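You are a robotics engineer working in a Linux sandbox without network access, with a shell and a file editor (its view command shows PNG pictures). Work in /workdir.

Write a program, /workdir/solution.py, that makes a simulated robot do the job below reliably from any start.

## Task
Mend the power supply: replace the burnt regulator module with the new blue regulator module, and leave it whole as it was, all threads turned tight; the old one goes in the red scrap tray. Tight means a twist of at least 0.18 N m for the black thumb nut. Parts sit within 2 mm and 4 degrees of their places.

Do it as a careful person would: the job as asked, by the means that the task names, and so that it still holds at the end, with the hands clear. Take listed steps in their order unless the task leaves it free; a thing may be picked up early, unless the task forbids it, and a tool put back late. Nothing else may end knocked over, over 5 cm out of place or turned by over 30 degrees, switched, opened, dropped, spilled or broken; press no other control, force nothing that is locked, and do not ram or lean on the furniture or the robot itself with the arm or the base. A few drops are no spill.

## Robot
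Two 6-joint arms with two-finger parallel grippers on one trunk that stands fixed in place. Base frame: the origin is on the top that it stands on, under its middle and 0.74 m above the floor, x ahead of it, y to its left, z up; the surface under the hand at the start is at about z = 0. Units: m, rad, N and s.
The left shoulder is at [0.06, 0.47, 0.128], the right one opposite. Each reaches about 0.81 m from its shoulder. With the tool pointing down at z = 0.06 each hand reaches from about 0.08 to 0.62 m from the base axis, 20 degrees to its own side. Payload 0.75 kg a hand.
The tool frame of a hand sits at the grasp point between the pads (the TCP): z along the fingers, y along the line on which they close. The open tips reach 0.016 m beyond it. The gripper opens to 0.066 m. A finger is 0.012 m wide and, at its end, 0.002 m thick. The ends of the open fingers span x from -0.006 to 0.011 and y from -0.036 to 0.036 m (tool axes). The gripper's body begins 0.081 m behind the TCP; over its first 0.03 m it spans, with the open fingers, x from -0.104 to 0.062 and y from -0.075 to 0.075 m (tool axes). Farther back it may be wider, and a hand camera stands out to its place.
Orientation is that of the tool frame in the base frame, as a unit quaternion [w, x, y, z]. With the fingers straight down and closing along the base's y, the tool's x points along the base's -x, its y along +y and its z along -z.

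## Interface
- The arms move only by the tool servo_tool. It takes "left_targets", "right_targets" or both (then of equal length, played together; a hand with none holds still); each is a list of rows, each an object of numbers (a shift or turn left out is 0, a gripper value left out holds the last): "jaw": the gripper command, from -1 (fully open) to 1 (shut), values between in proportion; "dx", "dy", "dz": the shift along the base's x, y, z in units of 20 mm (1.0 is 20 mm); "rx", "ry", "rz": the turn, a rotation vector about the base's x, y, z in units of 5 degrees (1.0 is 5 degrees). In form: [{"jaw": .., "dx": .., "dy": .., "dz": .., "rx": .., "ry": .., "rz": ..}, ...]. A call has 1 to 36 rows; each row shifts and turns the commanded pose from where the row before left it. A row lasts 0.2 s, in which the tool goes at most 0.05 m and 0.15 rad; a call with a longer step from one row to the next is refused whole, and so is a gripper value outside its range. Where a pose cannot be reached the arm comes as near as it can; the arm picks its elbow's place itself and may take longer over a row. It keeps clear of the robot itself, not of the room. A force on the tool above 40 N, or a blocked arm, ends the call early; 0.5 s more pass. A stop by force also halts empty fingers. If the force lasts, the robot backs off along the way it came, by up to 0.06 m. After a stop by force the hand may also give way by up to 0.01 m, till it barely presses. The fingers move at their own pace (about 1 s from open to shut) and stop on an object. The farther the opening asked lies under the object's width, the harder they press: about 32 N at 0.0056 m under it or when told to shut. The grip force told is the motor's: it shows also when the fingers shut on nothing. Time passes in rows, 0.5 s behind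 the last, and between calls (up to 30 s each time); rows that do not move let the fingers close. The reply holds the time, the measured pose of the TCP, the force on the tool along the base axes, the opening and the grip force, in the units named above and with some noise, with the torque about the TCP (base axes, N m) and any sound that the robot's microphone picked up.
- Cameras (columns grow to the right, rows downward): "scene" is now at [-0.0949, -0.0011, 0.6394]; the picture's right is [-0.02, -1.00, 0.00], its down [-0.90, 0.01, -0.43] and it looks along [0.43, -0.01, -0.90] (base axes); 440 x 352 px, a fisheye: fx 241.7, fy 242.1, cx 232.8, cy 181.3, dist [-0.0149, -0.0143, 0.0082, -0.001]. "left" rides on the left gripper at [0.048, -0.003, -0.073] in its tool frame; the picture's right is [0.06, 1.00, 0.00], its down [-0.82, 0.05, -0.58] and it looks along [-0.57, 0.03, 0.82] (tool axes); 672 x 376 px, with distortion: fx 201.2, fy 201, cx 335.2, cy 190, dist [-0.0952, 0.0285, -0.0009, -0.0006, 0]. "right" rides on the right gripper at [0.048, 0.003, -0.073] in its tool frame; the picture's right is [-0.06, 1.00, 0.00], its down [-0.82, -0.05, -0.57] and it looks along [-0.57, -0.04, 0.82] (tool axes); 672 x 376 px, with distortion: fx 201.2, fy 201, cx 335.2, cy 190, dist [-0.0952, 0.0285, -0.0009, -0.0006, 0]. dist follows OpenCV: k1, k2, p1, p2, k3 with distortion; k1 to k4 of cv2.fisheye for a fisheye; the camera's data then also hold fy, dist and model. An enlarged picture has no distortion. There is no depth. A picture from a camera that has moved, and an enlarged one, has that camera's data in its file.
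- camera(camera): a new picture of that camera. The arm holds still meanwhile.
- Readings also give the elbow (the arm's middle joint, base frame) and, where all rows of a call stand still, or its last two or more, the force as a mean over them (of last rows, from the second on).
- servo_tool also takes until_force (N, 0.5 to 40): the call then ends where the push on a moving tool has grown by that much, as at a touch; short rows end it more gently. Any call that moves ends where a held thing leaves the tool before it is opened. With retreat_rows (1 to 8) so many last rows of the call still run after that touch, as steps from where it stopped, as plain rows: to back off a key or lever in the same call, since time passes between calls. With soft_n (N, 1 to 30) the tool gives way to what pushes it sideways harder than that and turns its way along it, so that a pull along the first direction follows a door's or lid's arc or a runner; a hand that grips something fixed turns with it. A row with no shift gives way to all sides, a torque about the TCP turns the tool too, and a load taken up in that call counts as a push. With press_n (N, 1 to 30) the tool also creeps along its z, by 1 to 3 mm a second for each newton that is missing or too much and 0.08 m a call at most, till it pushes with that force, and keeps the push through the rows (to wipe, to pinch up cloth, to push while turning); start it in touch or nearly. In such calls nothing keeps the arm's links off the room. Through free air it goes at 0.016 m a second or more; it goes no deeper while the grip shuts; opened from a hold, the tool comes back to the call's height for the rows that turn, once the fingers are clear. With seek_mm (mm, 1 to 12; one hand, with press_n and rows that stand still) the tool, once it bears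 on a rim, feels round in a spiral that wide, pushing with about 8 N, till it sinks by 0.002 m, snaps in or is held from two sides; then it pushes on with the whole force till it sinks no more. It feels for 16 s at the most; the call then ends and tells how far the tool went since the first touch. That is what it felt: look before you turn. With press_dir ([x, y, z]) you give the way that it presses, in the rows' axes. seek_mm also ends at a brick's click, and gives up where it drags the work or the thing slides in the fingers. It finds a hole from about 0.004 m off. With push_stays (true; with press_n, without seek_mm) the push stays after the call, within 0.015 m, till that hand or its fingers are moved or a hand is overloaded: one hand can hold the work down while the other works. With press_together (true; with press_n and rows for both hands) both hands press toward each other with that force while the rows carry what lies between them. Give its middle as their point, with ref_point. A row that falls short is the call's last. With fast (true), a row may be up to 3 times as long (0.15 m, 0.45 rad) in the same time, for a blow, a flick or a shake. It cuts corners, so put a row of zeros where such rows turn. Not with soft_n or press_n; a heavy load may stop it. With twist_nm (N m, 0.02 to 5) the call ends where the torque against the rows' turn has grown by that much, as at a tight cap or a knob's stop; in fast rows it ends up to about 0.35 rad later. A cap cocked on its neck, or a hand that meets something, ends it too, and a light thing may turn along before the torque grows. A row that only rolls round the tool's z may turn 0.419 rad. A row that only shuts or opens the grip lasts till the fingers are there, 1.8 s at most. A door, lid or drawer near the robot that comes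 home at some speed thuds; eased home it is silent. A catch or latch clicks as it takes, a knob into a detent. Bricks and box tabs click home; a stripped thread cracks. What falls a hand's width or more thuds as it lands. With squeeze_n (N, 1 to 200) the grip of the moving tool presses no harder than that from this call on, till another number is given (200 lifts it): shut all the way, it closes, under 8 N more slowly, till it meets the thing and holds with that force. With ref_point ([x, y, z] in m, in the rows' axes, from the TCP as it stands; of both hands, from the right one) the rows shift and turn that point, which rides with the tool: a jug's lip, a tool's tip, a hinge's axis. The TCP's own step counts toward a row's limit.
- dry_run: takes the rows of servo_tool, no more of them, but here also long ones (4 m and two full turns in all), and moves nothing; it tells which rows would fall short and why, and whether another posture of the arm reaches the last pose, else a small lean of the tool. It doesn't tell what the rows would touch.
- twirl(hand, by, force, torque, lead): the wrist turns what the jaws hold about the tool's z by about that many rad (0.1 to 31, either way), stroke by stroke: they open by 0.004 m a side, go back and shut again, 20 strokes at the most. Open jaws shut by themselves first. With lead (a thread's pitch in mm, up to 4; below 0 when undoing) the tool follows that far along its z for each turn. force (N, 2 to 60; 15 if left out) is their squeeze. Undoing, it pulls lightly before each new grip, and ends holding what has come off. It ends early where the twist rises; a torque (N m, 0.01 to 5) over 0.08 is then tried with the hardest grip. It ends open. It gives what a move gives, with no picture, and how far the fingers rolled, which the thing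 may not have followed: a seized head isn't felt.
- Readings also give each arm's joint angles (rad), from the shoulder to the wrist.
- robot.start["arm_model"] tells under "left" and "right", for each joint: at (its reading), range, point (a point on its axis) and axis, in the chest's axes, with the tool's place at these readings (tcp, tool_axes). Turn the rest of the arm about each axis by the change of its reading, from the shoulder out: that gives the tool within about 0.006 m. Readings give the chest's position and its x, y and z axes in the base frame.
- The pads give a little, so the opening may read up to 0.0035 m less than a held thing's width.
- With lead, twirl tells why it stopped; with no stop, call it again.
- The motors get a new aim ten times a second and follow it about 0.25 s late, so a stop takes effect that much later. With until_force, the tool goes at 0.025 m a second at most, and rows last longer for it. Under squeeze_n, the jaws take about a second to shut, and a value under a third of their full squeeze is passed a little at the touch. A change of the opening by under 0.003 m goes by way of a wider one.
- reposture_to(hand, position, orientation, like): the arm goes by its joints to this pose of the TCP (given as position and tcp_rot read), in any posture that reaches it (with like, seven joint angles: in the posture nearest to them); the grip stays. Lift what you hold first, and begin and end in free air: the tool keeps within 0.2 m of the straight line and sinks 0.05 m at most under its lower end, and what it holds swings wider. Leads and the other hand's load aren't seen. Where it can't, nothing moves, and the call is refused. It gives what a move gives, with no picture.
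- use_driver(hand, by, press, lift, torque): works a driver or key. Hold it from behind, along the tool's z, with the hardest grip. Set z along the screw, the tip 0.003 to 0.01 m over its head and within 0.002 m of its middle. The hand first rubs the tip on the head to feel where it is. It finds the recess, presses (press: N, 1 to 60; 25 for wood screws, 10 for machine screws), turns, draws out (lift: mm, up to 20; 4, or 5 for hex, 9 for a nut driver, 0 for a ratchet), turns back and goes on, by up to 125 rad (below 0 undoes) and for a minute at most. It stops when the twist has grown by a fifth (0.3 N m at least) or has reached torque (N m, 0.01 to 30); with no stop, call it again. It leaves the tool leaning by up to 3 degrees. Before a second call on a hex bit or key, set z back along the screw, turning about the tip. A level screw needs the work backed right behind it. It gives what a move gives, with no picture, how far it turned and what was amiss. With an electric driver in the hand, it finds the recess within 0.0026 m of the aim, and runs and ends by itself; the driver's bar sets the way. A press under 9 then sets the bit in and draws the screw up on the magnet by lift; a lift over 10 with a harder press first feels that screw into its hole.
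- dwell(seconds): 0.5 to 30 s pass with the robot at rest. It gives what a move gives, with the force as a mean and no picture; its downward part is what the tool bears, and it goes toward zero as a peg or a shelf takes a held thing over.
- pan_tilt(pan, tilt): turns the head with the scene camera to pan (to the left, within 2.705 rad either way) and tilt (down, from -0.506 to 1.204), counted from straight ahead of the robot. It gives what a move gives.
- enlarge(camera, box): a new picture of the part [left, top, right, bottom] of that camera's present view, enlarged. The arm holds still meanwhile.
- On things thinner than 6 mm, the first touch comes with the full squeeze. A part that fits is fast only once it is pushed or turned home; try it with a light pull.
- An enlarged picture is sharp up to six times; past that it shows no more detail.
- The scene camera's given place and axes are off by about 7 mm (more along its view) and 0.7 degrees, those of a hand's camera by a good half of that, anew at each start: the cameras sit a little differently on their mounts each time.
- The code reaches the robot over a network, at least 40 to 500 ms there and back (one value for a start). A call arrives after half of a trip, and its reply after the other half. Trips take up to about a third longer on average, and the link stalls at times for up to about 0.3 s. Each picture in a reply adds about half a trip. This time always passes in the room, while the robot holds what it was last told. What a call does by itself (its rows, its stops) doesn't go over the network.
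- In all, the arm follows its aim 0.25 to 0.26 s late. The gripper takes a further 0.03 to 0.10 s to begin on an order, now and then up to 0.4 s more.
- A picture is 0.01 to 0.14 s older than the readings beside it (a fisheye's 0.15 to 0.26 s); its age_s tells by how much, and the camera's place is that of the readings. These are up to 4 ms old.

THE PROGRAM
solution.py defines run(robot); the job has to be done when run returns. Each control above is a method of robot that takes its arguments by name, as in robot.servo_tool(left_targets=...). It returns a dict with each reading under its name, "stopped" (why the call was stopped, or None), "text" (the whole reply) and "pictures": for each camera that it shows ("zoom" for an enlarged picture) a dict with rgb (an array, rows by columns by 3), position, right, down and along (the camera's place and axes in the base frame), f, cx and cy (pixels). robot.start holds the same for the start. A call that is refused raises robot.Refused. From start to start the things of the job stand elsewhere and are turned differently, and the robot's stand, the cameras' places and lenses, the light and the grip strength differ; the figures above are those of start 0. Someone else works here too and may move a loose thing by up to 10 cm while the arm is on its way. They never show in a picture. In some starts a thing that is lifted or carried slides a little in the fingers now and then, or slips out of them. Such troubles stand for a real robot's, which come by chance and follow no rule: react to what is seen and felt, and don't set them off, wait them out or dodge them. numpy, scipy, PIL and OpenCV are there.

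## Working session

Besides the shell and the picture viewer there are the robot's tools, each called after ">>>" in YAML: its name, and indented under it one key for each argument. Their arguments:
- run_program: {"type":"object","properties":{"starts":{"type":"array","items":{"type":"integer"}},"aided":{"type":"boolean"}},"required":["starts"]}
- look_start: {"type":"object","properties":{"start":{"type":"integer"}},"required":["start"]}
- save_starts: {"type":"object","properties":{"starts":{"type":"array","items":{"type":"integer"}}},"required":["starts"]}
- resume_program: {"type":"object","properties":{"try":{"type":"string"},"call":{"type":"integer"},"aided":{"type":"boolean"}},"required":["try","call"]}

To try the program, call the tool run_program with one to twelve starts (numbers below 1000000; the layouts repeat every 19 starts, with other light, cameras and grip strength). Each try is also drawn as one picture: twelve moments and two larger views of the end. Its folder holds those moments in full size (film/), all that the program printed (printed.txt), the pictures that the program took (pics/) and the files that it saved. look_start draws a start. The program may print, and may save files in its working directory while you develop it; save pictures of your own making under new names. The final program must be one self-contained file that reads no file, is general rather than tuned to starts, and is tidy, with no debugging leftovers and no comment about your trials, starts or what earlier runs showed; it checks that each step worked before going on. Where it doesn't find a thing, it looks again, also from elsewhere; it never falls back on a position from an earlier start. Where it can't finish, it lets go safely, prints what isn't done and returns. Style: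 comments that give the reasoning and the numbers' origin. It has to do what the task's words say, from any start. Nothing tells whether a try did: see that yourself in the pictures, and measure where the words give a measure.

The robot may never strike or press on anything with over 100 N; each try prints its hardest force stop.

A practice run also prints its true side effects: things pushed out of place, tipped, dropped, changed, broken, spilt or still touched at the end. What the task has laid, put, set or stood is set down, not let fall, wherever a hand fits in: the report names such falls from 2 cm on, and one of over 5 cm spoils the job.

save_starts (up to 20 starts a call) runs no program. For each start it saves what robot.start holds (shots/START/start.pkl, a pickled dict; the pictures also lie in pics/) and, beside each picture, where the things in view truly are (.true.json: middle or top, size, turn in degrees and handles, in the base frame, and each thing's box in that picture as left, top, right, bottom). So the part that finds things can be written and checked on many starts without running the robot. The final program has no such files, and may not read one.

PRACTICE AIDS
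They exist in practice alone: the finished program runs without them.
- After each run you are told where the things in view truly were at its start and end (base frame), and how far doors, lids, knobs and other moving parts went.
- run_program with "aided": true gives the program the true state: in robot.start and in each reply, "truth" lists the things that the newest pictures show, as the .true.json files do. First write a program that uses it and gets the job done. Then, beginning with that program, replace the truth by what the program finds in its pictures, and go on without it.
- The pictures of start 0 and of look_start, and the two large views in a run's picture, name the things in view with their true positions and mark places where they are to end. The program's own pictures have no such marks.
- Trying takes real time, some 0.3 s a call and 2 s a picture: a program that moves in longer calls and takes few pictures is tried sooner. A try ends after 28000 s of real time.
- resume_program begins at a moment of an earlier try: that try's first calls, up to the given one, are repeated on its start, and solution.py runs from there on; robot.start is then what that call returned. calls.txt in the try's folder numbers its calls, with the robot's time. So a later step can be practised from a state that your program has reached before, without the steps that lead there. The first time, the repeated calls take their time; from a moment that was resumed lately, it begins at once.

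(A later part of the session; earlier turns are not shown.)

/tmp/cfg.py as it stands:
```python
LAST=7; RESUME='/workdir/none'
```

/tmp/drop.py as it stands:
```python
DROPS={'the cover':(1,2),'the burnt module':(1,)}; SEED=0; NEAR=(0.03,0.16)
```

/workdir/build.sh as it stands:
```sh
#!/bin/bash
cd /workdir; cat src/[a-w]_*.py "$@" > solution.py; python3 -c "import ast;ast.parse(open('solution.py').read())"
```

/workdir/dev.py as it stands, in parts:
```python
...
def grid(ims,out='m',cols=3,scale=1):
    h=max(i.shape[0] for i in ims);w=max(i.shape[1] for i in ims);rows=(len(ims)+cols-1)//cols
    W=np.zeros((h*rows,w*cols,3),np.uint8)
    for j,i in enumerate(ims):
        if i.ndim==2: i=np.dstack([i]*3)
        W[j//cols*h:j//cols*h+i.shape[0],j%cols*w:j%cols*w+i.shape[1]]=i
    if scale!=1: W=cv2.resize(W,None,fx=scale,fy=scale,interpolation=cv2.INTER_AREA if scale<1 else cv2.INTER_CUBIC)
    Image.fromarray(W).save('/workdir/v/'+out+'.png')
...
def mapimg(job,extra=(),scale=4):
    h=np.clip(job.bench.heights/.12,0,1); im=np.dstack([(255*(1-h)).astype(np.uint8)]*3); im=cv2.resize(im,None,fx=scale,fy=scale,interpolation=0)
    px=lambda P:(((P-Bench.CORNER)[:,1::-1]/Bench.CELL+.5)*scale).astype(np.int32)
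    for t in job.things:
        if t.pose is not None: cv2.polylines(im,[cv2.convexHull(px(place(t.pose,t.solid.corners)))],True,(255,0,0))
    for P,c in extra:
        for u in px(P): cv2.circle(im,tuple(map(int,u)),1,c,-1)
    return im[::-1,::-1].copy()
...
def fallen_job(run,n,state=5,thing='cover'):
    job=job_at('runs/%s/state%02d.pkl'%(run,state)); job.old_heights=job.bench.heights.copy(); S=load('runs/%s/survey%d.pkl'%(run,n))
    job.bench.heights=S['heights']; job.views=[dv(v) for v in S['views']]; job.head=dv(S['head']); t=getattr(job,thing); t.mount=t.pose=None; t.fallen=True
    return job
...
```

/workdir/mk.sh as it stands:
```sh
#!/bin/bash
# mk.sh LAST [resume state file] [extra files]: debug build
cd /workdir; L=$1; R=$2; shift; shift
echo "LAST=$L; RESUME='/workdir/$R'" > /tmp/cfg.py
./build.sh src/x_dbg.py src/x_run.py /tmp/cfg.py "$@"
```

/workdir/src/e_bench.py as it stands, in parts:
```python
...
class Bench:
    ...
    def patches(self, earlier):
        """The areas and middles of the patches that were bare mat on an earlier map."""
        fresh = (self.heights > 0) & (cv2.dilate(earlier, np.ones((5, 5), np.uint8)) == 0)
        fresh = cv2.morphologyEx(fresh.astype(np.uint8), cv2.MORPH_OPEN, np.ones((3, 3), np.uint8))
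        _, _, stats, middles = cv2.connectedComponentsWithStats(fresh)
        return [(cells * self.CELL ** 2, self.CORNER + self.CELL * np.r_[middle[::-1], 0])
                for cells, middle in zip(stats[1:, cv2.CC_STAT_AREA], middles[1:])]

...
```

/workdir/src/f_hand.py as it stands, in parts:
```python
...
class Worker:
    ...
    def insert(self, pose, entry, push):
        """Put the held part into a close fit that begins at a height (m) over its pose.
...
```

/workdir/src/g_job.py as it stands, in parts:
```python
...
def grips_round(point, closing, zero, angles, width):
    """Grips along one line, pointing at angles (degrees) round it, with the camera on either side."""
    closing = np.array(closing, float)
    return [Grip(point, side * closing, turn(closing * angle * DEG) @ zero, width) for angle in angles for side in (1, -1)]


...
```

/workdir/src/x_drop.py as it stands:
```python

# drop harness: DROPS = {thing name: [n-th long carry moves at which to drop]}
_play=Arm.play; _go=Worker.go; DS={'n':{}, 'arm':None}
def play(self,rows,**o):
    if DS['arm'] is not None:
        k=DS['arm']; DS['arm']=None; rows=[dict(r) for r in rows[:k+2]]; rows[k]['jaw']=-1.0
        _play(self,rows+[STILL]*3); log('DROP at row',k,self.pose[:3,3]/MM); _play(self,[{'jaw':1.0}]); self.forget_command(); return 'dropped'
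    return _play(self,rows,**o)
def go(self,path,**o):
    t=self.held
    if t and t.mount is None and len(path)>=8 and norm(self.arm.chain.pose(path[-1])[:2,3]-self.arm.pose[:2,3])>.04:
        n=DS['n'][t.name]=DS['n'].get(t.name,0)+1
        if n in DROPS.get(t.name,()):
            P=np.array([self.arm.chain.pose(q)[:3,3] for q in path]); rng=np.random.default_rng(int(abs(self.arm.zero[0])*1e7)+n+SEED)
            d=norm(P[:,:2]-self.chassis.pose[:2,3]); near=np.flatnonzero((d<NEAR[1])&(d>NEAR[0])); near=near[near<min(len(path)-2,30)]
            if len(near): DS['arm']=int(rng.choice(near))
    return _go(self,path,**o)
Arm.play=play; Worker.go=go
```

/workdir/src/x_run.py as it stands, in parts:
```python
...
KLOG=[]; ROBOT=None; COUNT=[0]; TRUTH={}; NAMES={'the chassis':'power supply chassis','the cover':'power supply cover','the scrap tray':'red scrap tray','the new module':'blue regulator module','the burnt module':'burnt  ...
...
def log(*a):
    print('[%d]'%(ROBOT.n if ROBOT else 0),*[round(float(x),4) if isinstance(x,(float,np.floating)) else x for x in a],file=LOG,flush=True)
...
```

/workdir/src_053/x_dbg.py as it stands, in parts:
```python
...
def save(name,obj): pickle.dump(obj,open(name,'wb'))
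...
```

```bash
cd /workdir; cat > /tmp/e.py <<'E'
import sys; sys.path.insert(0,'/workdir'); from R import Ed
r=Ed('g_job')
r('''grips_round((0, 0, 91), (1, 0, 0), (0, 0, -1), (0, -25, 25, -45, 45, -65, 65, -80, 80), 44)''','''grips_round((0, 0, 92), (1, 0, 0), (0, 0, -1), (0, -25, 25, -45, 45, -65, 65, -85, 85), 44)''')
r=Ed('x_run')
r("out=f(**kw); s.n+=1;","""assert s.n<MAXCALLS,'too many calls'
            out=f(**kw); s.n+=1;""")
r("KLOG=[];","MAXCALLS=1500; STEPNO=[0]; KLOG=[];")
r("        save('klog.pkl',KLOG); save('state%02d.pkl'%k,","        STEPNO[0]=k; save('klog.pkl',KLOG); save('state%02d.pkl'%k,")
r=Ed('x_drop')
r("""        n=DS['n'][t.name]=DS['n'].get(t.name,0)+1
        if n in DROPS.get(t.name,()):
""","""        n=int(abs(self.arm.zero[0])*1e7)+SEED
        if STEPNO[0]==DROPS[n%len(DROPS)] and not DS['n']:
            DS['n']=1
""")
E
python3 /tmp/e.py; echo "DROPS=(5,8,6,7,5,8,2); SEED=0; NEAR=(0,1)" > /tmp/drop.py; ./mk.sh 19 none src/x_drop.py /tmp/drop.py; grep -ah "===== end" runs/053*/log.txt
```

```text
[976] ===== end 1717.3 cpu 70.9149
[840] ===== end 1458.5 cpu 54.5441
[715] ===== end 1193.2 cpu 48.2234
[1267] ===== end 1737.6 cpu 66.2462
[743] ===== end 1294.4 cpu 44.3441
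[932] ===== end 1442.1 cpu 58.7999
```

>>> run_program:
  starts: [20,21,22,23,31,33,34,35]
  aided: true

```text
start 20: the program ran to its end; ended at 1225 s after 802 calls; force stops 0; side effects: none; picture: runs/055_start20/film.png
truly, at the start (base frame, m): power supply chassis middle [0.377, 0.088, 0.042], turned -28.0 degrees; power supply cover middle [0.377, 0.088, 0.053], turned -28.0 degrees; blue regulator module middle [0.22, 0.002, 0.01], turned -169.0 degrees; black thumb nut middle [0.325, 0.115, 0.079], turned -28.0 degrees; black thumb nut middle [0.428, 0.061, 0.079], turned -28.0 degrees; red scrap tray top [0.408, 0.271, 0.004], turned 64.0 degrees; serial card middle [0.298, -0.127, 0.044], turned -90.0 degrees; video card middle [0.266, -0.127, 0.044], turned -90.0 degrees; processor card middle [0.33, -0.127, 0.044], turned -90.0 degrees; memory card middle [0.234, -0.127, 0.044], turned -90.0 degrees; sound card middle [0.362, -0.127, 0.044], turned -90.0 degrees; program card middle [0.394, -0.127, 0.044], turned -90.0 degrees; pink card holder middle [0.315, -0.127, 0.018], turned -90.0 degrees; spacer sleeve middle [0.452, -0.077, 0.046], turned 90.0 degrees; red scrap tray middle [0.408, 0.271, 0.014], turned -116.0 degrees; spacer sleeve middle [0.452, -0.123, 0.046], turned 90.0 degrees
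truly, at the end (base frame, m): power supply chassis middle [0.373, 0.095, 0.042], turned -29.0 degrees; power supply cover middle [0.373, 0.095, 0.053], turned -29.0 degrees; blue regulator module middle [0.399, 0.086, 0.041], turned -29.0 degrees; black thumb nut middle [0.322, 0.122, 0.079], turned 94.0 degrees; black thumb nut middle [0.423, 0.067, 0.079], turned -169.0 degrees; burnt regulator module middle [0.398, 0.265, 0.014], turned -14.0 degrees; red scrap tray top [0.408, 0.273, 0.004], turned 64.0 degrees; pink module holder middle [0.285, 0.266, 0.011], turned -90.0 degrees; red scrap tray middle [0.408, 0.273, 0.014], turned -116.0 degrees; holding bar middle [0.34, -0.422, 0.018], turned -90.0 degrees; pink bar rest middle [0.34, -0.422, 0.007], turned -90.0 degrees; power supply leaflet middle [0.62, 0.24, 0.133], turned -85.0 degrees; spacer sleeve middle [0.452, -0.077, 0.046], turned 90.0 degrees; serial card middle [0.298, -0.127, 0.044], turned -90.0 degrees; processor card middle [0.33, -0.127, 0.044], turned -90.0 degrees; video card middle [0.266, -0.127, 0.044], turned -90.0 degrees
looking for the new module again
trouble: the burnt module slipped out of the fingers
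a thumb nut is tightened to 0.29 N m
a thumb nut is tightened to 0.36 N m

start 21: the program ran to its end; ended at 803 s after 461 calls; force stops 0; side effects: psu burnt was dropped, not set down; picture: runs/055_start21/film.png
truly, at the start (base frame, m): power supply chassis middle [0.298, 0.164, 0.042], turned -100.0 degrees; power supply cover middle [0.298, 0.164, 0.053], turned -100.0 degrees; blue regulator module middle [0.184, 0.231, 0.01], turned 20.0 degrees; black thumb nut middle [0.308, 0.221, 0.079], turned -100.0 degrees; black thumb nut middle [0.288, 0.107, 0.079], turned -100.0 degrees; red scrap tray top [0.279, 0.355, 0.004], turned 77.0 degrees; red scrap tray middle [0.279, 0.355, 0.014], turned -103.0 degrees; power supply leaflet middle [0.529, 0.312, 0.133], turned -75.0 degrees; holding bar middle [0.24, -0.323, 0.018], turned -90.0 degrees; pink bar rest middle [0.24, -0.323, 0.007], turned -90.0 degrees; pink module holder middle [0.185, 0.365, 0.011], turned -90.0 degrees; computer leaflet middle [0.514, -0.198, 0.133], turned -90.0 degrees; spacer sleeve middle [0.352, 0.022, 0.046], turned 90.0 degrees; green blade fuse middle [0.352, -0.072, 0.024], turned -90.0 degrees
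truly, at the end (base frame, m): power supply chassis middle [0.292, 0.169, 0.042], turned -101.0 degrees; power supply cover middle [-0.028, 0.177, 0.044], turned 169.0 degrees; blue regulator module middle [0.093, 0.175, 0.018], turned -59.0 degrees; black thumb nut middle [0.375, 0.292, 0.007], turned -65.0 degrees; black thumb nut middle [0.172, 0.115, 0.007], turned -107.0 degrees; burnt regulator module middle [0.373, 0.436, 0.01], turned -35.0 degrees; red scrap tray top [0.279, 0.355, 0.004], turned 77.0 degrees; red scrap tray middle [0.279, 0.355, 0.014], turned -103.0 degrees; pink module holder middle [0.185, 0.365, 0.011], turned -90.0 degrees; power supply leaflet middle [0.53, 0.312, 0.133], turned -75.0 degrees; holding bar middle [0.24, -0.323, 0.018], turned -90.0 degrees; pink bar rest middle [0.24, -0.323, 0.007], turned -90.0 degrees; computer leaflet middle [0.514, -0.198, 0.133], turned -90.0 degrees; spacer sleeve middle [0.352, 0.022, 0.046], turned 90.0 degrees; green blade fuse middle [0.352, -0.072, 0.024], turned -90.0 degrees
trouble: the burnt module slipped out of the fingers
solution.py:2006: RuntimeWarning: Mean of empty slice.
  log('in tray', other.sum(), np.percentile(redness, [5, 25, 75]), [a.mean() - c for a, c in zip(np.nonzero(other), (37, 45))])  #D
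  ret = ret.dtype.type(ret / rcount)
looking for the burnt module again
trouble: the burnt module is out of reach
trouble: the burnt module is out of reach
trouble: the burnt module is out of reach
trouble: the burnt module is out of reach
trouble: the burnt module is out of reach
FAILED 6 put the burnt module in the scrap tray 461 Trouble('gave up')

start 22: the program ran to its end; ended at 3687 s after 1500 calls; force stops 0; side effects: psu cover is still touched; picture: runs/055_start22/film.png
truly, at the start (base frame, m): power supply chassis middle [0.254, 0.08, 0.042], turned -64.0 degrees; power supply cover middle [0.254, 0.08, 0.053], turned -64.0 degrees; blue regulator module middle [0.407, 0.017, 0.01], turned -5.0 degrees; black thumb nut middle [0.229, 0.132, 0.079], turned -64.0 degrees; black thumb nut middle [0.279, 0.027, 0.079], turned -64.0 degrees; red scrap tray top [0.427, 0.232, 0.004], turned 79.0 degrees; holding bar middle [0.34, -0.423, 0.018], turned -90.0 degrees; pink bar rest middle [0.34, -0.423, 0.007], turned -90.0 degrees; computer leaflet middle [0.614, -0.298, 0.133], turned -90.0 degrees; pink module holder middle [0.285, 0.265, 0.011], turned -90.0 degrees; green blade fuse middle [0.452, -0.172, 0.024], turned -90.0 degrees; red scrap tray middle [0.427, 0.232, 0.014], turned -101.0 degrees; program card middle [0.394, -0.127, 0.044], turned -90.0 degrees; sound card middle [0.362, -0.127, 0.044], turned -90.0 degrees; processor card middle [0.33, -0.127, 0.044], turned -90.0 degrees; spacer sleeve middle [0.452, -0.124, 0.046], turned 90.0 degrees
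truly, at the end (base frame, m): power supply chassis middle [0.25, 0.085, 0.042], turned -88.0 degrees; power supply cover middle [0.381, 0.05, 0.044], turned -88.0 degrees; blue regulator module middle [0.256, 0.057, 0.042], turned -88.0 degrees; black thumb nut middle [0.418, 0.384, 0.007], turned -76.0 degrees; black thumb nut middle [0.101, 0.103, 0.007], turned -104.0 degrees; burnt regulator module middle [0.423, 0.238, 0.022], turned 51.0 degrees; red scrap tray top [0.428, 0.231, 0.004], turned 79.0 degrees; spacer sleeve middle [0.452, -0.078, 0.046], turned 90.0 degrees; program card middle [0.394, -0.127, 0.044], turned -90.0 degrees; sound card middle [0.362, -0.127, 0.044], turned -90.0 degrees; processor card middle [0.33, -0.127, 0.044], turned -90.0 degrees; spacer sleeve middle [0.452, -0.124, 0.046], turned 90.0 degrees; serial card middle [0.298, -0.127, 0.044], turned -90.0 degrees; pink card holder middle [0.315, -0.127, 0.018], turned -90.0 degrees; red scrap tray middle [0.428, 0.231, 0.014], turned -101.0 degrees; pink peg holder middle [0.452, -0.128, 0.013], turned -90.0 degrees
trouble: the cover slipped out of the fingers
looking for the cover again
trouble: the cover slipped out of the fingers
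looking for the cover again
looking for the cover again
looking for the cover again
trouble: the cover cannot be found
looking for the cover again
looking for the cover again
trouble: the cover cannot be found
looking for the cover again
trouble: the cover slipped out of the fingers
looking for the cover again
looking for the cover again
looking for the cover again
trouble: the cover cannot be found
looking for the cover again
looking for the cover again
FAILED 8 put the cover on 1500 AssertionError('too many calls')

start 23: the program ran to its end; ended at 3052 s after 1135 calls; force stops 0; side effects: none; picture: runs/055_start23/film.png
truly, at the start (base frame, m): power supply chassis middle [0.262, 0.079, 0.042], turned -67.0 degrees; power supply cover middle [0.262, 0.079, 0.053], turned -67.0 degrees; blue regulator module middle [0.398, 0.037, 0.01], turned -116.0 degrees; black thumb nut middle [0.239, 0.132, 0.079], turned -67.0 degrees; black thumb nut middle [0.285, 0.025, 0.079], turned -67.0 degrees; red scrap tray top [0.405, 0.245, 0.004], turned -22.0 degrees; holding bar middle [0.34, -0.423, 0.018], turned -90.0 degrees; pink bar rest middle [0.34, -0.423, 0.007], turned -90.0 degrees; computer leaflet middle [0.614, -0.298, 0.133], turned -90.0 degrees; pink module holder middle [0.285, 0.265, 0.011], turned -90.0 degrees; red scrap tray middle [0.405, 0.245, 0.014], turned 158.0 degrees; green blade fuse middle [0.452, -0.172, 0.024], turned -90.0 degrees; program card middle [0.394, -0.127, 0.044], turned -90.0 degrees; sound card middle [0.362, -0.127, 0.044], turned -90.0 degrees; processor card middle [0.33, -0.127, 0.044], turned -90.0 degrees; power supply leaflet middle [0.581, 0.287, 0.133], turned -89.0 degrees
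truly, at the end (base frame, m): power supply chassis middle [0.263, 0.082, 0.042], turned -85.0 degrees; power supply cover middle [0.42, 0.135, 0.07], turned -83.0 degrees; blue regulator module middle [0.27, 0.055, 0.042], turned -86.0 degrees; black thumb nut middle [0.138, 0.179, 0.007], turned -96.0 degrees; black thumb nut middle [0.118, 0.098, 0.007], turned -123.0 degrees; burnt regulator module middle [0.419, 0.232, 0.014], turned -132.0 degrees; red scrap tray top [0.405, 0.245, 0.004], turned -22.0 degrees; holding bar middle [0.34, -0.423, 0.018], turned -90.0 degrees; pink bar rest middle [0.34, -0.423, 0.007], turned -90.0 degrees; video card middle [0.266, -0.127, 0.044], turned -90.0 degrees; serial card middle [0.298, -0.127, 0.044], turned -90.0 degrees; memory card middle [0.234, -0.127, 0.044], turned -90.0 degrees; processor card middle [0.33, -0.127, 0.044], turned -90.0 degrees; sound card middle [0.362, -0.127, 0.044], turned -90.0 degrees; program card middle [0.394, -0.127, 0.044], turned -90.0 degrees; green blade fuse middle [0.452, -0.172, 0.024], turned -90.0 degrees
trouble: the cover slipped out of the fingers
looking for the cover again
looking for the cover again
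looking for the cover again
trouble: the cover cannot be found
looking for the cover again
trouble: no clear way for the hand
looking for the cover again
looking for the cover again
trouble: no clear way for the hand
looking for the cover again
looking for the cover again
trouble: the cover cannot be found
looking for the cover again
looking for the cover again
trouble: the cover cannot be found
FAILED 8 put the cover on 1135 Trouble('gave up')

start 31: the program ran to its end; ended at 1335 s after 846 calls; force stops 0; side effects: none; picture: runs/055_start31/film.png
truly, at the start (base frame, m): power supply chassis middle [0.315, 0.053, 0.042], turned -137.0 degrees; power supply cover middle [0.315, 0.053, 0.053], turned -137.0 degrees; blue regulator module middle [0.143, 0.302, 0.01], turned -143.0 degrees; black thumb nut middle [0.358, 0.092, 0.079], turned -137.0 degrees; black thumb nut middle [0.273, 0.013, 0.079], turned -137.0 degrees; red scrap tray top [0.407, 0.221, 0.004], turned 81.0 degrees; serial card middle [0.298, -0.127, 0.044], turned -90.0 degrees; video card middle [0.266, -0.127, 0.044], turned -90.0 degrees; processor card middle [0.33, -0.127, 0.044], turned -90.0 degrees; memory card middle [0.234, -0.127, 0.044], turned -90.0 degrees; sound card middle [0.362, -0.127, 0.044], turned -90.0 degrees; program card middle [0.394, -0.127, 0.044], turned -90.0 degrees; pink card holder middle [0.315, -0.127, 0.018], turned -90.0 degrees; spacer sleeve middle [0.452, -0.078, 0.046], turned 90.0 degrees; spacer sleeve middle [0.452, -0.124, 0.046], turned 90.0 degrees; green blade fuse middle [0.452, -0.172, 0.024], turned -90.0 degrees
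truly, at the end (base frame, m): power supply chassis middle [0.311, 0.061, 0.042], turned -135.0 degrees; power supply cover middle [0.311, 0.061, 0.053], turned -135.0 degrees; blue regulator module middle [0.295, 0.039, 0.041], turned -135.0 degrees; black thumb nut middle [0.352, 0.103, 0.079], turned -69.0 degrees; black thumb nut middle [0.27, 0.02, 0.079], turned -133.0 degrees; burnt regulator module middle [0.404, 0.241, 0.014], turned -56.0 degrees; red scrap tray top [0.407, 0.222, 0.004], turned 81.0 degrees; pink module holder middle [0.285, 0.265, 0.011], turned -90.0 degrees; red scrap tray middle [0.407, 0.222, 0.014], turned -99.0 degrees; holding bar middle [0.34, -0.423, 0.018], turned -90.0 degrees; pink bar rest middle [0.34, -0.423, 0.007], turned -90.0 degrees; power supply leaflet middle [0.613, 0.218, 0.133], turned -102.0 degrees; spacer sleeve middle [0.452, -0.078, 0.046], turned 90.0 degrees; video card middle [0.266, -0.127, 0.044], turned -90.0 degrees; serial card middle [0.298, -0.127, 0.044], turned -90.0 degrees; memory card middle [0.234, -0.127, 0.044], turned -90.0 degrees
trouble: the cover slipped out of the fingers
looking for the cover again
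a thumb nut is tightened to 0.32 N m
a thumb nut is tightened to 0.34 N m

start 33: the program ran to its end; ended at 1528 s after 952 calls; force stops 0; side effects: none; picture: runs/055_start33/film.png
truly, at the start (base frame, m): power supply chassis middle [0.246, 0.155, 0.042], turned -84.0 degrees; power supply cover middle [0.246, 0.155, 0.053], turned -84.0 degrees; blue regulator module middle [0.397, 0.144, 0.01], turned 145.0 degrees; black thumb nut middle [0.241, 0.212, 0.079], turned -84.0 degrees; black thumb nut middle [0.252, 0.097, 0.079], turned -84.0 degrees; red scrap tray top [0.352, 0.368, 0.004], turned 129.0 degrees; holding bar middle [0.29, -0.323, 0.018], turned -90.0 degrees; pink bar rest middle [0.29, -0.323, 0.007], turned -90.0 degrees; red scrap tray middle [0.352, 0.368, 0.014], turned -51.0 degrees; pink module holder middle [0.235, 0.365, 0.011], turned -90.0 degrees; computer leaflet middle [0.564, -0.198, 0.133], turned -90.0 degrees; power supply leaflet middle [0.583, 0.319, 0.133], turned -98.0 degrees; green blade fuse middle [0.402, -0.072, 0.024], turned -90.0 degrees
truly, at the end (base frame, m): power supply chassis middle [0.241, 0.163, 0.042], turned -84.0 degrees; power supply cover middle [0.241, 0.163, 0.053], turned -84.0 degrees; blue regulator module middle [0.249, 0.136, 0.042], turned -84.0 degrees; black thumb nut middle [0.235, 0.221, 0.079], turned -27.0 degrees; black thumb nut middle [0.247, 0.106, 0.079], turned -82.0 degrees; burnt regulator module middle [0.356, 0.385, 0.014], turned -46.0 degrees; red scrap tray top [0.35, 0.372, 0.004], turned 128.0 degrees; spacer sleeve middle [0.402, 0.022, 0.046], turned 90.0 degrees; red scrap tray middle [0.35, 0.372, 0.014], turned -52.0 degrees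; holding bar middle [0.29, -0.323, 0.018], turned -90.0 degrees; pink module holder middle [0.235, 0.365, 0.011], turned -90.0 degrees; pink bar rest middle [0.29, -0.323, 0.007], turned -90.0 degrees; sound card middle [0.312, -0.027, 0.044], turned -90.0 degrees; program card middle [0.344, -0.027, 0.044], turned -90.0 degrees; processor card middle [0.28, -0.027, 0.044], turned -90.0 degrees; serial card middle [0.248, -0.027, 0.044], turned -90.0 degrees
trouble: the cover slipped out of the fingers
looking for the cover again
trouble: the hand was stopped: stopped in row 1 (left hand): the held thing left the tool; the commanded pose is now the measured one
looking for the cover again
trouble: the cover slipped out of the fingers
looking for the cover again
a thumb nut is tightened to 0.29 N m
a thumb nut is tightened to 0.40 N m

start 34: the program ran to its end; ended at 2170 s after 1154 calls; force stops 0; side effects: none; picture: runs/055_start34/film.png
truly, at the start (base frame, m): power supply chassis middle [0.29, 0.037, 0.042], turned -88.0 degrees; power supply cover middle [0.29, 0.037, 0.053], turned -88.0 degrees; blue regulator module middle [0.437, 0.025, 0.01], turned 91.0 degrees; black thumb nut middle [0.288, 0.095, 0.079], turned -88.0 degrees; black thumb nut middle [0.292, -0.021, 0.079], turned -88.0 degrees; red scrap tray top [0.419, 0.23, 0.004], turned -84.0 degrees; sound card middle [0.362, -0.127, 0.044], turned -90.0 degrees; processor card middle [0.33, -0.127, 0.044], turned -90.0 degrees; program card middle [0.394, -0.127, 0.044], turned -90.0 degrees; serial card middle [0.298, -0.127, 0.044], turned -90.0 degrees; video card middle [0.266, -0.127, 0.044], turned -90.0 degrees; spacer sleeve middle [0.452, -0.077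, 0.046], turned 90.0 degrees; spacer sleeve middle [0.452, -0.123, 0.046], turned 90.0 degrees; memory card middle [0.234, -0.127, 0.044], turned -90.0 degrees; pink module holder middle [0.285, 0.266, 0.011], turned -90.0 degrees; pink card holder middle [0.315, -0.127, 0.018], turned -90.0 degrees
truly, at the end (base frame, m): power supply chassis middle [0.283, 0.046, 0.042], turned -89.0 degrees; power supply cover middle [0.284, 0.046, 0.053], turned -89.0 degrees; blue regulator module middle [0.289, 0.018, 0.041], turned -89.0 degrees; black thumb nut middle [0.283, 0.104, 0.079], turned 72.0 degrees; black thumb nut middle [0.284, -0.012, 0.079], turned 27.0 degrees; burnt regulator module middle [0.418, 0.221, 0.022], turned -165.0 degrees; red scrap tray top [0.42, 0.226, 0.004], turned -86.0 degrees; pink module holder middle [0.285, 0.266, 0.011], turned -90.0 degrees; red scrap tray middle [0.42, 0.226, 0.014], turned 94.0 degrees; holding bar middle [0.34, -0.422, 0.018], turned -90.0 degrees; pink bar rest middle [0.34, -0.422, 0.007], turned -90.0 degrees; power supply leaflet middle [0.623, 0.21, 0.133], turned -86.0 degrees; spacer sleeve middle [0.452, -0.077, 0.046], turned 90.0 degrees; video card middle [0.266, -0.127, 0.044], turned -90.0 degrees; serial card middle [0.298, -0.127, 0.044], turned -90.0 degrees; processor card middle [0.33, -0.127, 0.044], turned -90.0 degrees
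trouble: the fingers did not get round the new module
trouble: the cover slipped out of the fingers
looking for the cover again
looking for the cover again
looking for the cover again
trouble: the new module is not home in its socket
trouble: the cover sits badly in the fingers
a thumb nut is tightened to 0.35 N m
trouble: the fingers did not get round a thumb nut
trouble: a thumb nut sits badly in the fingers
a thumb nut is tightened to 0.33 N m

start 35: the program ran to its end; ended at 1592 s after 735 calls; force stops 0; side effects: psu burnt was dropped, not set down; picture: runs/055_start35/film.png
truly, at the start (base frame, m): power supply chassis middle [0.211, 0.09, 0.042], turned -105.0 degrees; power supply cover middle [0.211, 0.09, 0.053], turned -105.0 degrees; blue regulator module middle [0.363, 0.157, 0.01], turned -150.0 degrees; black thumb nut middle [0.227, 0.146, 0.079], turned -105.0 degrees; black thumb nut middle [0.196, 0.034, 0.079], turned -105.0 degrees; red scrap tray top [0.381, 0.288, 0.004], turned 103.0 degrees; sound card middle [0.312, -0.127, 0.044], turned -90.0 degrees; processor card middle [0.28, -0.127, 0.044], turned -90.0 degrees; program card middle [0.344, -0.127, 0.044], turned -90.0 degrees; serial card middle [0.248, -0.127, 0.044], turned -90.0 degrees; spacer sleeve middle [0.402, -0.077, 0.046], turned 90.0 degrees; video card middle [0.216, -0.127, 0.044], turned -90.0 degrees; spacer sleeve middle [0.402, -0.123, 0.046], turned 90.0 degrees; memory card middle [0.184, -0.127, 0.044], turned -90.0 degrees; red scrap tray middle [0.381, 0.288, 0.014], turned -77.0 degrees; pink card holder middle [0.265, -0.127, 0.018], turned -90.0 degrees
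truly, at the end (base frame, m): power supply chassis middle [0.208, 0.095, 0.042], turned -104.0 degrees; power supply cover middle [0.354, 0.44, 0.044], turned -163.0 degrees; blue regulator module middle [0.37, 0.057, 0.018], turned -15.0 degrees; black thumb nut middle [0.312, 0.199, 0.007], turned -147.0 degrees; black thumb nut middle [0.068, 0.14, 0.007], turned -112.0 degrees; burnt regulator module middle [0.314, 0.16, 0.023], turned -156.0 degrees; red scrap tray top [0.382, 0.289, 0.004], turned 103.0 degrees; red scrap tray middle [0.382, 0.289, 0.014], turned -77.0 degrees; pink module holder middle [0.235, 0.266, 0.011], turned -90.0 degrees; holding bar middle [0.29, -0.422, 0.018], turned -90.0 degrees; pink bar rest middle [0.29, -0.422, 0.007], turned -90.0 degrees; power supply leaflet middle [0.577, 0.258, 0.133], turned -87.0 degrees; computer leaflet middle [0.564, -0.297, 0.133], turned -90.0 degrees; processor card middle [0.28, -0.127, 0.044], turned -90.0 degrees; serial card middle [0.248, -0.127, 0.044], turned -90.0 degrees; sound card middle [0.312, -0.127, 0.044], turned -90.0 degrees
trouble: the burnt module slipped out of the fingers
solution.py:2006: RuntimeWarning: Mean of empty slice.
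  log('in tray', other.sum(), np.percentile(redness, [5, 25, 75]), [a.mean() - c for a, c in zip(np.nonzero(other), (37, 45))])  #D
  ret = ret.dtype.type(ret / rcount)
looking for the burnt module again
trouble: the burnt module is not where it was
looking for the burnt module again
trouble: the burnt module is not where it was
looking for the burnt module again
trouble: the burnt module is out of reach
looking for the burnt module again
trouble: the burnt module is not where it was
looking for the burnt module again
trouble: the burnt module is out of reach
FAILED 6 put the burnt module in the scrap tray 735 Trouble('gave up')
```

```bash
cd /workdir; cat L F; grep -a "DROP" runs/055*/log.txt; ./L 055_start22 | grep -av "down \|pull \|nut \|travel\|  fit" | awk -F'[][]' '$2>560 && $2<1000' | cut -c1-190 | head -70
```

```text
#!/bin/bash
# L run [from-call]: show a run's log
cat /workdir/runs/$1*/log.txt | awk -v n=${2:-0} '{ if (match($0,/^\[[0-9]+\]/)) c=substr($0,2,RLENGTH-2)+0; if (c>=n) print }' | sed 's/array(//g; s/  */ /g' | cut -c1-190
#!/bin/bash
# F run name...: montage of overlays
cd /workdir; R=$1; shift
python3 - "$R" "$@" <<'P'
import sys,glob,cv2,numpy as np
from PIL import Image
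d=glob.glob('runs/'+sys.argv[1]+'*')[0]; ims=[]
for a in sys.argv[2:]:
    n,_,k=a.partition('_'); im=np.array(Image.open(d+'/f%04d_%s.jpg'%(int(n),k or 0))); im=(255*(im/255.)**.7).astype(np.uint8); cv2.putText(im,a,(5,20),0,.6,(255,255,0),1); ims.append(im)
cols=min(2 if len(ims)<5 else 3,len(ims)); h,w=378,672; W=np.zeros((h*((len(ims)+cols-1)//cols),w*cols,3),np.uint8)
for j,i in enumerate(ims): i=i[:h,:w]; W[j//cols*h:j//cols*h+i.shape[0],j%cols*w:j%cols*w+i.shape[1]]=i
Image.fromarray(W).save('v/m.png')
P
runs/055_start20/log.txt:[433] DROP at row 12 [376.14 259.76 148.77]
runs/055_start21/log.txt:[367] DROP at row 12 [290.53 348.9  179.99]
runs/055_start22/log.txt:[461] DROP at row 14 [380.77  57.94 171.63]
runs/055_start23/log.txt:[494] DROP at row 15 [296.   111.29 213.52]
runs/055_start31/log.txt:[492] DROP at row 15 [334.28  80.21 216.08]
runs/055_start33/log.txt:[568] DROP at row 10 [231.39 153.6  214.2 ]
runs/055_start34/log.txt:[363] DROP at row 15 [402.15 396.56 166.36]
runs/055_start35/log.txt:[424] DROP at row 11 [367.02 254.84 150.58]
[569] survey 10
[572] fit cover None
[572] fit cover None
[572] fit cover None
[572] fit cover None
[572] fit cover None
[572] fit cover None
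[572] fit cover None
[572] fit cover None
[572] fit cover None
[572] fit cover None
[572] fit cover None
[572] fit cover None
[575] fit cover None
[575] fit cover None
[575] fit cover None
[575] fit cover None
[575] fit cover None
[575] fit cover None
[575] fit cover None
[575] fit cover None
[575] fit cover None
[575] fit cover None
[575] fit cover None
[575] fit cover None
[578] fit cover None
[578] fit cover None
[578] fit cover None
[578] fit cover None
[578] fit cover None
[578] fit cover None
[578] fit cover None
[578] fit cover None
[578] fit cover None
[578] fit cover None
[578] fit cover None
[578] fit cover None
[581] fit cover None
[581] fit cover None
[581] fit cover None
[581] fit cover None
[581] fit cover None
[581] fit cover None
[581] fit cover None
[581] fit cover None
[581] fit cover None
[581] fit cover None
[581] fit cover None
[581] fit cover None
[584] fit cover None
[584] fit cover None
[584] fit cover None
[584] fit cover None
[584] fit cover None
[584] fit cover None
[584] fit cover None
[584] fit cover None
[584] fit cover None
[584] fit cover None
[584] fit cover None
[584] fit cover None
[587] fit cover None
[587] fit cover None
[587] fit cover None
[587] fit cover None
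[587] fit cover None
[587] fit cover None
[587] fit cover None
[587] fit cover None
[587] fit cover None
```

View /workdir/runs/055_start22/film.png

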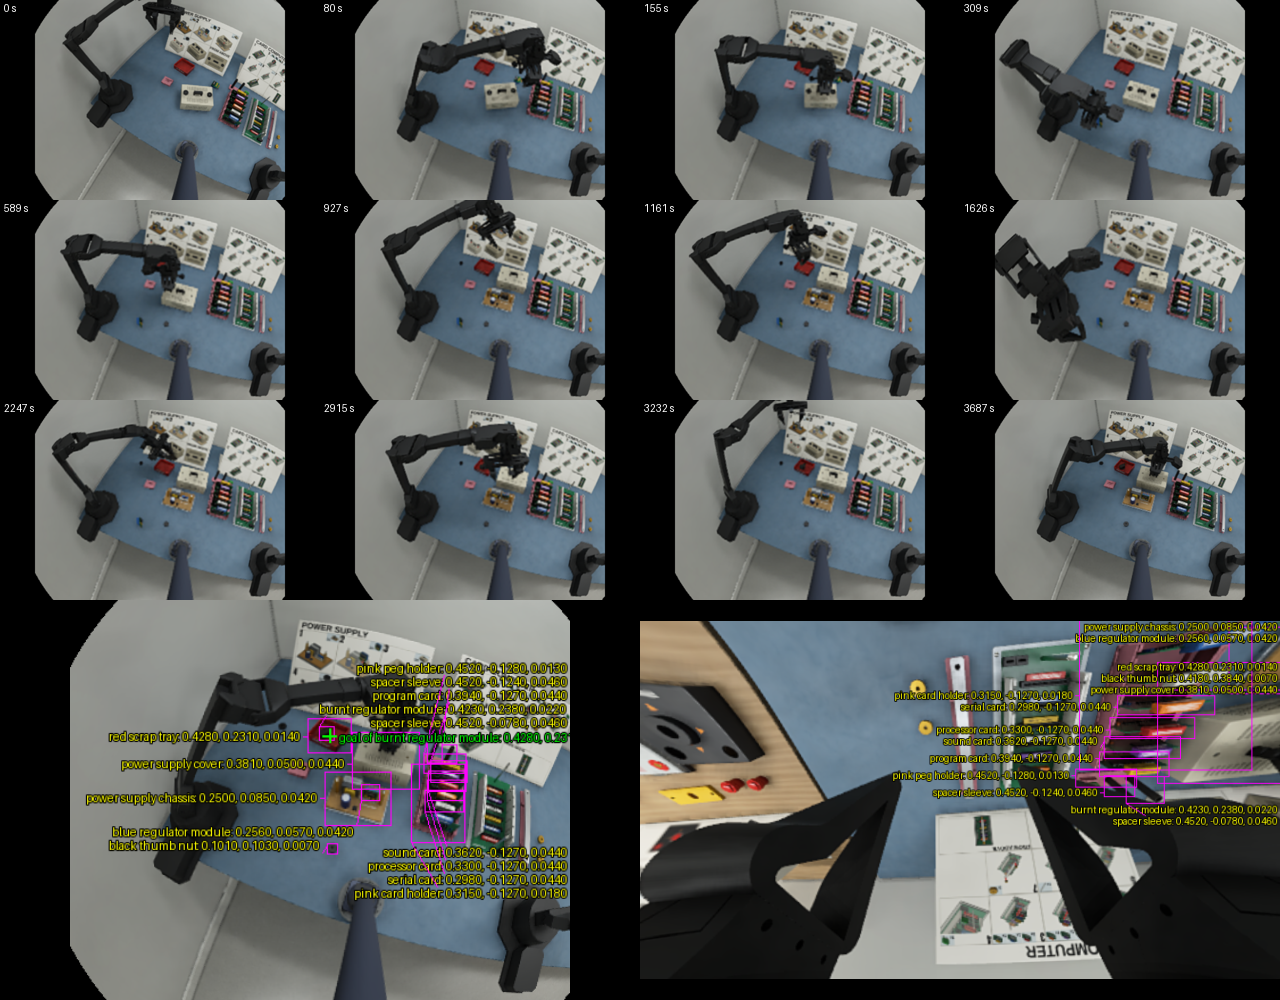

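```bash
cd /workdir; cat > M <<'E'
#!/bin/bash
# M run from to: compact log
cat /workdir/runs/$1*/log.txt | awk -v n=${2:-0} -v m=${3:-99999} '{ if (match($0,/^\[[0-9]+\]/)) c=substr($0,2,RLENGTH-2)+0; if (c>=n && c<=m) print }' | grep -av "\] down \|\] pull \|\] travel\|twist\|trimmed" | sed "s/array(//g; s/on.py//g; s/[\"']//g; s/  */ /g" | awk '{k=$1 $2; if ($2=="fit") {if (k==last) {cnt++; if ($0 !~ /None/) keep=$0; next}} if (last!="") print keep (cnt?" x" cnt+1:""); last=k; keep=$0; cnt=0} END{print keep}' | cut -c1-${4:-150}
E
chmod +x M; ./M 055_start22 440 860
```

```text
[447] survey 10
[450] fit cover (312, 312, [ 0.61, 1.95, 8.61, -0.2 , 0.24, -0. ])) x3
[450] truth the cover [249.42 83.09 52.86] off [ 0.42 -1.91 -0.14] yaw -88.0
[450] move 0 0.0144 [-0. -0. -1.] [ 0. 0. -1.] [ 0.38 0.06 -0.01]
[454] fit cover (191, 191, [ 0.02, 0.07, -0.06, 0.16, 0.01, 0.01]))
[454] truth the cover [249.45 83.01 52.8 ] off [ 0.45 -1.99 -0.2 ] yaw -88.0
[457] at [ 1.16 1.14 -0.1 0.09 -0.23 0.04]
[459] grasp the cover 0.0135 33.0
[461] !! servo_tool [heard: thud] 
[461] DROP at row 14 [380.77 57.94 171.63]
[462] TROUBLE the cover slipped out of the fingers 10 [.py, line 1959, in lift_cover, ti, line 1803, in settle, i, line 1766, in arrange, , line 1445,
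[500] survey 10
[503] fit cover None x12
[506] fit cover None x12
[509] fit cover None x12
[512] fit cover None x12
[515] fit cover None x12
[518] fit cover None x12
[518] candidate the cover 0.76 [381.9 577.28 123. ]
[518] candidate the cover 0.69 [-45.59 103.24 98. ]
[521] fit cover None x12
[521] candidate the cover 0.6 [549.57 234.83 123. ]
[524] fit cover None x12
[527] fit cover None x12
[527] candidate the cover 0.59 [428.39 92.44 123. ]
[530] fit cover None x12
[533] fit cover None x12
[569] survey 10
[572] fit cover None x12
[575] fit cover None x12
[578] fit cover None x12
[581] fit cover None x12
[584] fit cover None x12
[587] fit cover None x12
[587] candidate the cover 0.76 [379.63 577.27 123. ]
[587] candidate the cover 0.69 [-45.86 97.06 98. ]
[590] fit cover None x12
[594] fit cover None x12
[594] candidate the cover 0.6 [551.53 236.21 123. ]
[597] fit cover None x12
[600] fit cover None x12
[600] candidate the cover 0.58 [427.37 91.62 123. ]
[603] fit cover None x12
[606] fit cover None x12
[642] survey 10
[645] fit cover None x12
[648] fit cover None x12
[651] fit cover None x12
[654] fit cover None x12
[657] fit cover None x12
[660] fit cover None x12
[660] candidate the cover 0.76 [373.41 577.42 123. ]
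[660] candidate the cover 0.71 [-44.27 104.81 98. ]
[660] candidate the cover 0.6 [553.91 158.39 123. ]
[663] fit cover None x12
[666] fit cover None x12
[666] candidate the cover 0.59 [470.14 309.55 123. ]
[669] fit cover None x12
[672] fit cover None x12
[672] TROUBLE the cover cannot be found 5 [.py, line 1959, in lift_cover, ti, line 1803, in settle, i, line 1753, in arrange, ti, line 1328, in locate
[675] fit cover None x12
[678] fit cover None x12
[681] fit cover None x12
[684] fit cover None x12
[687] fit cover None x12
[690] fit cover None x12
[690] candidate the cover 0.76 [373.41 577.42 123. ]
[690] candidate the cover 0.71 [-44.27 104.81 98. ]
[690] candidate the cover 0.6 [553.91 158.39 123. ]
[693] fit cover None x12
[696] fit cover None x12
[696] candidate the cover 0.59 [470.14 309.55 123. ]
[699] fit cover None x12
[702] fit cover None x12
[738] survey 10
[741] fit cover None x12
[744] fit cover None x12
[747] fit cover None x12
[750] fit cover None x12
[753] fit cover None x12
[756] fit cover None x12
[756] candidate the cover 0.76 [379.82 577.58 123. ]
[756] candidate the cover 0.7 [-45.93 97.49 98. ]
[759] fit cover None x12
[763] fit cover None x12
[763] candidate the cover 0.59 [553.31 160. 123. ]
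[767] fit cover None x12
[770] fit cover None x12
[770] candidate the cover 0.58 [495.78 -32.08 123. ]
[773] fit cover None x12
[776] fit cover None x12
[812] survey 10
[815] fit cover None x12
[818] fit cover None x12
[821] fit cover None x12
[824] fit cover None x12
[827] fit cover None x12
[830] fit cover None x12
[830] candidate the cover 0.76 [372.79 576.88 123. ]
[830] candidate the cover 0.7 [-45.22 105.08 98. ]
[830] candidate the cover 0.6 [553.54 159.49 123. ]
[833] fit cover None x12
[836] fit cover None x12
[836] candidate the cover 0.59 [469.51 309.02 123. ]
[839] fit cover None x12
[842] fit cover None x12
[842] TROUBLE the cover cannot be found 5 [.py, line 1959, in lift_cover, ti, line 1803, in settle, i, line 1753, in arrange, ti, line 1328, in locate
[845] fit cover None x12
[848] fit cover None x12
[851] fit cover None x12
[854] fit cover None x12
[857] fit cover None x12
[860] fit cover None x12
[860] candidate the cover 0.76 [372.79 576.88 123. ]
[860] candidate the cover 0.7 [-45.22 105.08 98. ]
[860] candidate the cover 0.6 [553.54 159.49 123. ]
```

```bash
cd /workdir; ./F 055_start22 503_1 506_1 509_1 512_1 515_1 518_1; cp v/m.png v/m1.png; python3 - <<'E'
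import sys; sys.path.insert(0,'/workdir')
from dev import *
job=fallen_job('055_start22',500); print(job.bench.patches(job.fixtures)); grid([mapimg(job,scale=2),mapimg(type('J',(),dict(bench=type('B',(),dict(heights=job.fixtures)),things=[])),scale=2)],out='m2')
E
```

```text
[(np.float64(0.021072), array([0.39, 0.04, 0.  ]))]
```

View /workdir/v/m1.png

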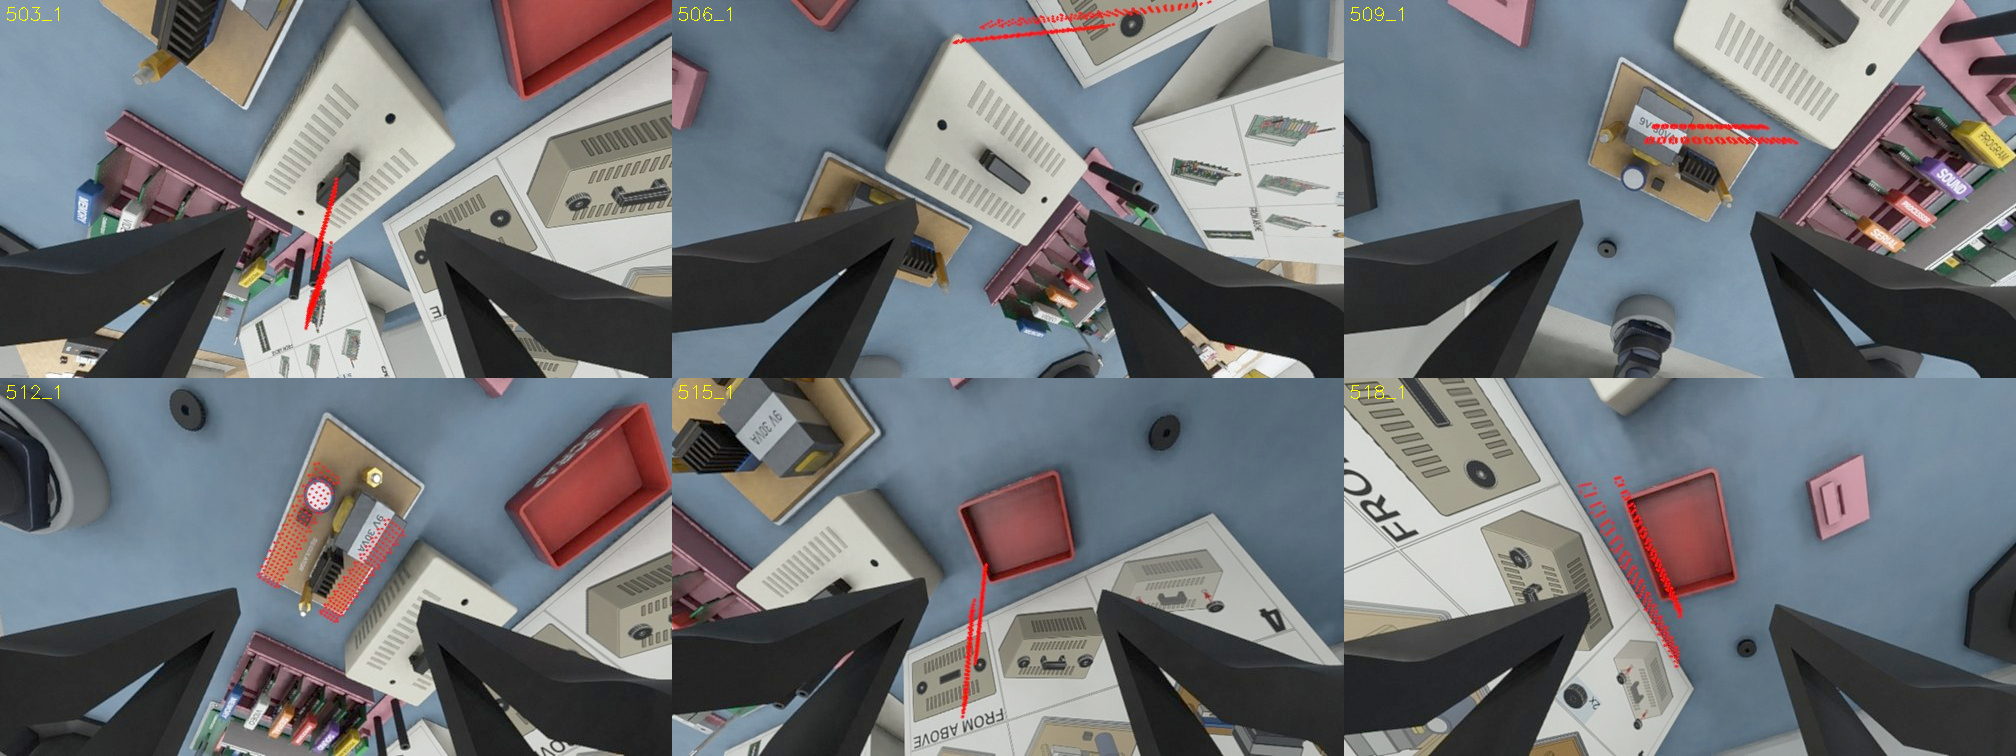

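```bash
cd /workdir; for s in 23 34 31 33; do echo "## $s"; ./M 055_start$s 360 900 120| grep -a "fit cover\|TROUBLE\|survey\|DROP" | grep -a -A9 DROP | cut -c1-110; done; ./M 055_start22 860 1500 | grep -a -B1 -A1 "TROUBLE\|!!" | head -30
```

```text
## 23
[494] DROP at row 15 [296. 111.29 213.52]
[495] TROUBLE the cover slipped out of the fingers 7 [y, line 2061, in put_cover_on, ti, line 1152, in travel,
[533] survey 10
[536] fit cover None x12
[539] fit cover None x12
[542] fit cover None x12
[545] fit cover None x12
[548] fit cover None x12
[551] fit cover None x12
[554] fit cover None x12
## 34
[363] DROP at row 15 [402.15 396.56 166.36]
[364] TROUBLE the cover slipped out of the fingers 11 [.py, line 1959, in lift_cover, ti, line 1803, in settle
[402] survey 10
[405] fit cover None x12
[408] fit cover None x12
[411] fit cover None x12
[414] fit cover None x12
[417] fit cover None x12
[420] fit cover None x12
[423] fit cover None x12
## 31
[492] DROP at row 15 [334.28 80.21 216.08]
[493] TROUBLE the cover slipped out of the fingers 7 [y, line 2061, in put_cover_on, ti, line 1152, in travel,
[531] survey 10
[534] fit cover (312, 312, [ -0.35, -12.17, -3.24, -11.59, 2.64, 2.07])) x3
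[538] fit cover (185, 185, [ 0.58, 0.35, -0.22, 0.41, -0.53, 0.05]))
[546] fit cover (167, 167, [-0.3 , 0.6 , -0.05, 0.49, 0.62, 0.02]))
[558] fit cover (312, 312, [-0.27, -0.43, 0.17, 0.24, -0.08, -0.25]))
[565] fit cover (198, 198, [ 0.19, -0.3 , 0.05, 0.06, -0.15, -0.05]))
[572] fit cover (172, 172, [-0.35, 2.14, -0.23, 0.11, -0.37, -0.03]))
[575] fit cover (172, 172, [-0.03, 0.19, 0.08, 0.09, 0.03, -0.02]))
## 33
[568] DROP at row 10 [231.39 153.6 214.2 ]
[569] TROUBLE the cover slipped out of the fingers 7 [y, line 2061, in put_cover_on, ti, line 1152, in travel,
[607] survey 10
[610] fit cover (305, 305, [ 1.18, 2.91, -6.75, 1.61, 1.17, -0.52])) x13
[614] fit cover (279, 279, [ 0.45, -0.54, 0.25, 0.05, 0.13, 0.09]))
[625] fit cover (242, 242, [-0.27, 1.11, -0.15, 0.17, -0.19, 0.1 ]))
[638] fit cover (312, 312, [ 0.33, -0. , 0.48, -0. , 0.42, -0.33]))
[645] fit cover (200, 200, [-0.04, -0.19, -0.02, 0.11, -0.16, 0.04]))
[655] fit cover (163, 163, [-1.09, -0.09, -0.33, 0.18, -0.17, 0.08]))
[658] fit cover (170, 170, [ 1.64, -22.33, 0.54, -11.8 , -0.83, -0.02])) x19
[962] grasp the burnt module 0.0192 33.5
[972] !! servo_tool [heard: pop] 
[975] fit the burnt module 208 0.85 0.88 [-0.11 -0.55 -0.26 0.02 0.6 0.11]
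--
[1051] hover 0.0 0.0 [-0.15 -0.15 18.73 -0. -0.4 -0.12]
[1063] !! servo_tool [heard: snap] 
[1064] truth the new module [254.79 55.23 40.87] off [-1.21 -1.77 -1.13] yaw -88.0
--
[1088] grasp the cover 0.0135 33.3
[1089] !! servo_tool [] stopped in row 10 (left hand): the held thing left the tool; the comma
[1089] TROUBLE the cover slipped out of the fingers 9 [y, line 2059, in put_cover_on, luti, line 1402, in take, luti, line 1406, in lift, luti, line 1
[1127] survey 10
--
[1304] fit cover None x12
[1304] TROUBLE the cover cannot be found 5 [y, line 2050, in put_cover_on, ti, line 1803, in settle, i, line 1753, in arrange, ti, line 1328, in locat
[1307] fit cover None x12
```

```bash
cd /workdir; ./F 055_start23 536 539 542; cp v/m.png v/m1.png;  ./F 055_start34 405 408 411; python3 - <<'E'
from PIL import Image
import numpy as np
Image.fromarray(np.vstack([np.array(Image.open('/workdir/v/%s.png'%n))[:378*2] for n in ('m1','m')])).resize((1008,1134)).save('/workdir/v/m.png')
E
```

```text
(no output)
```

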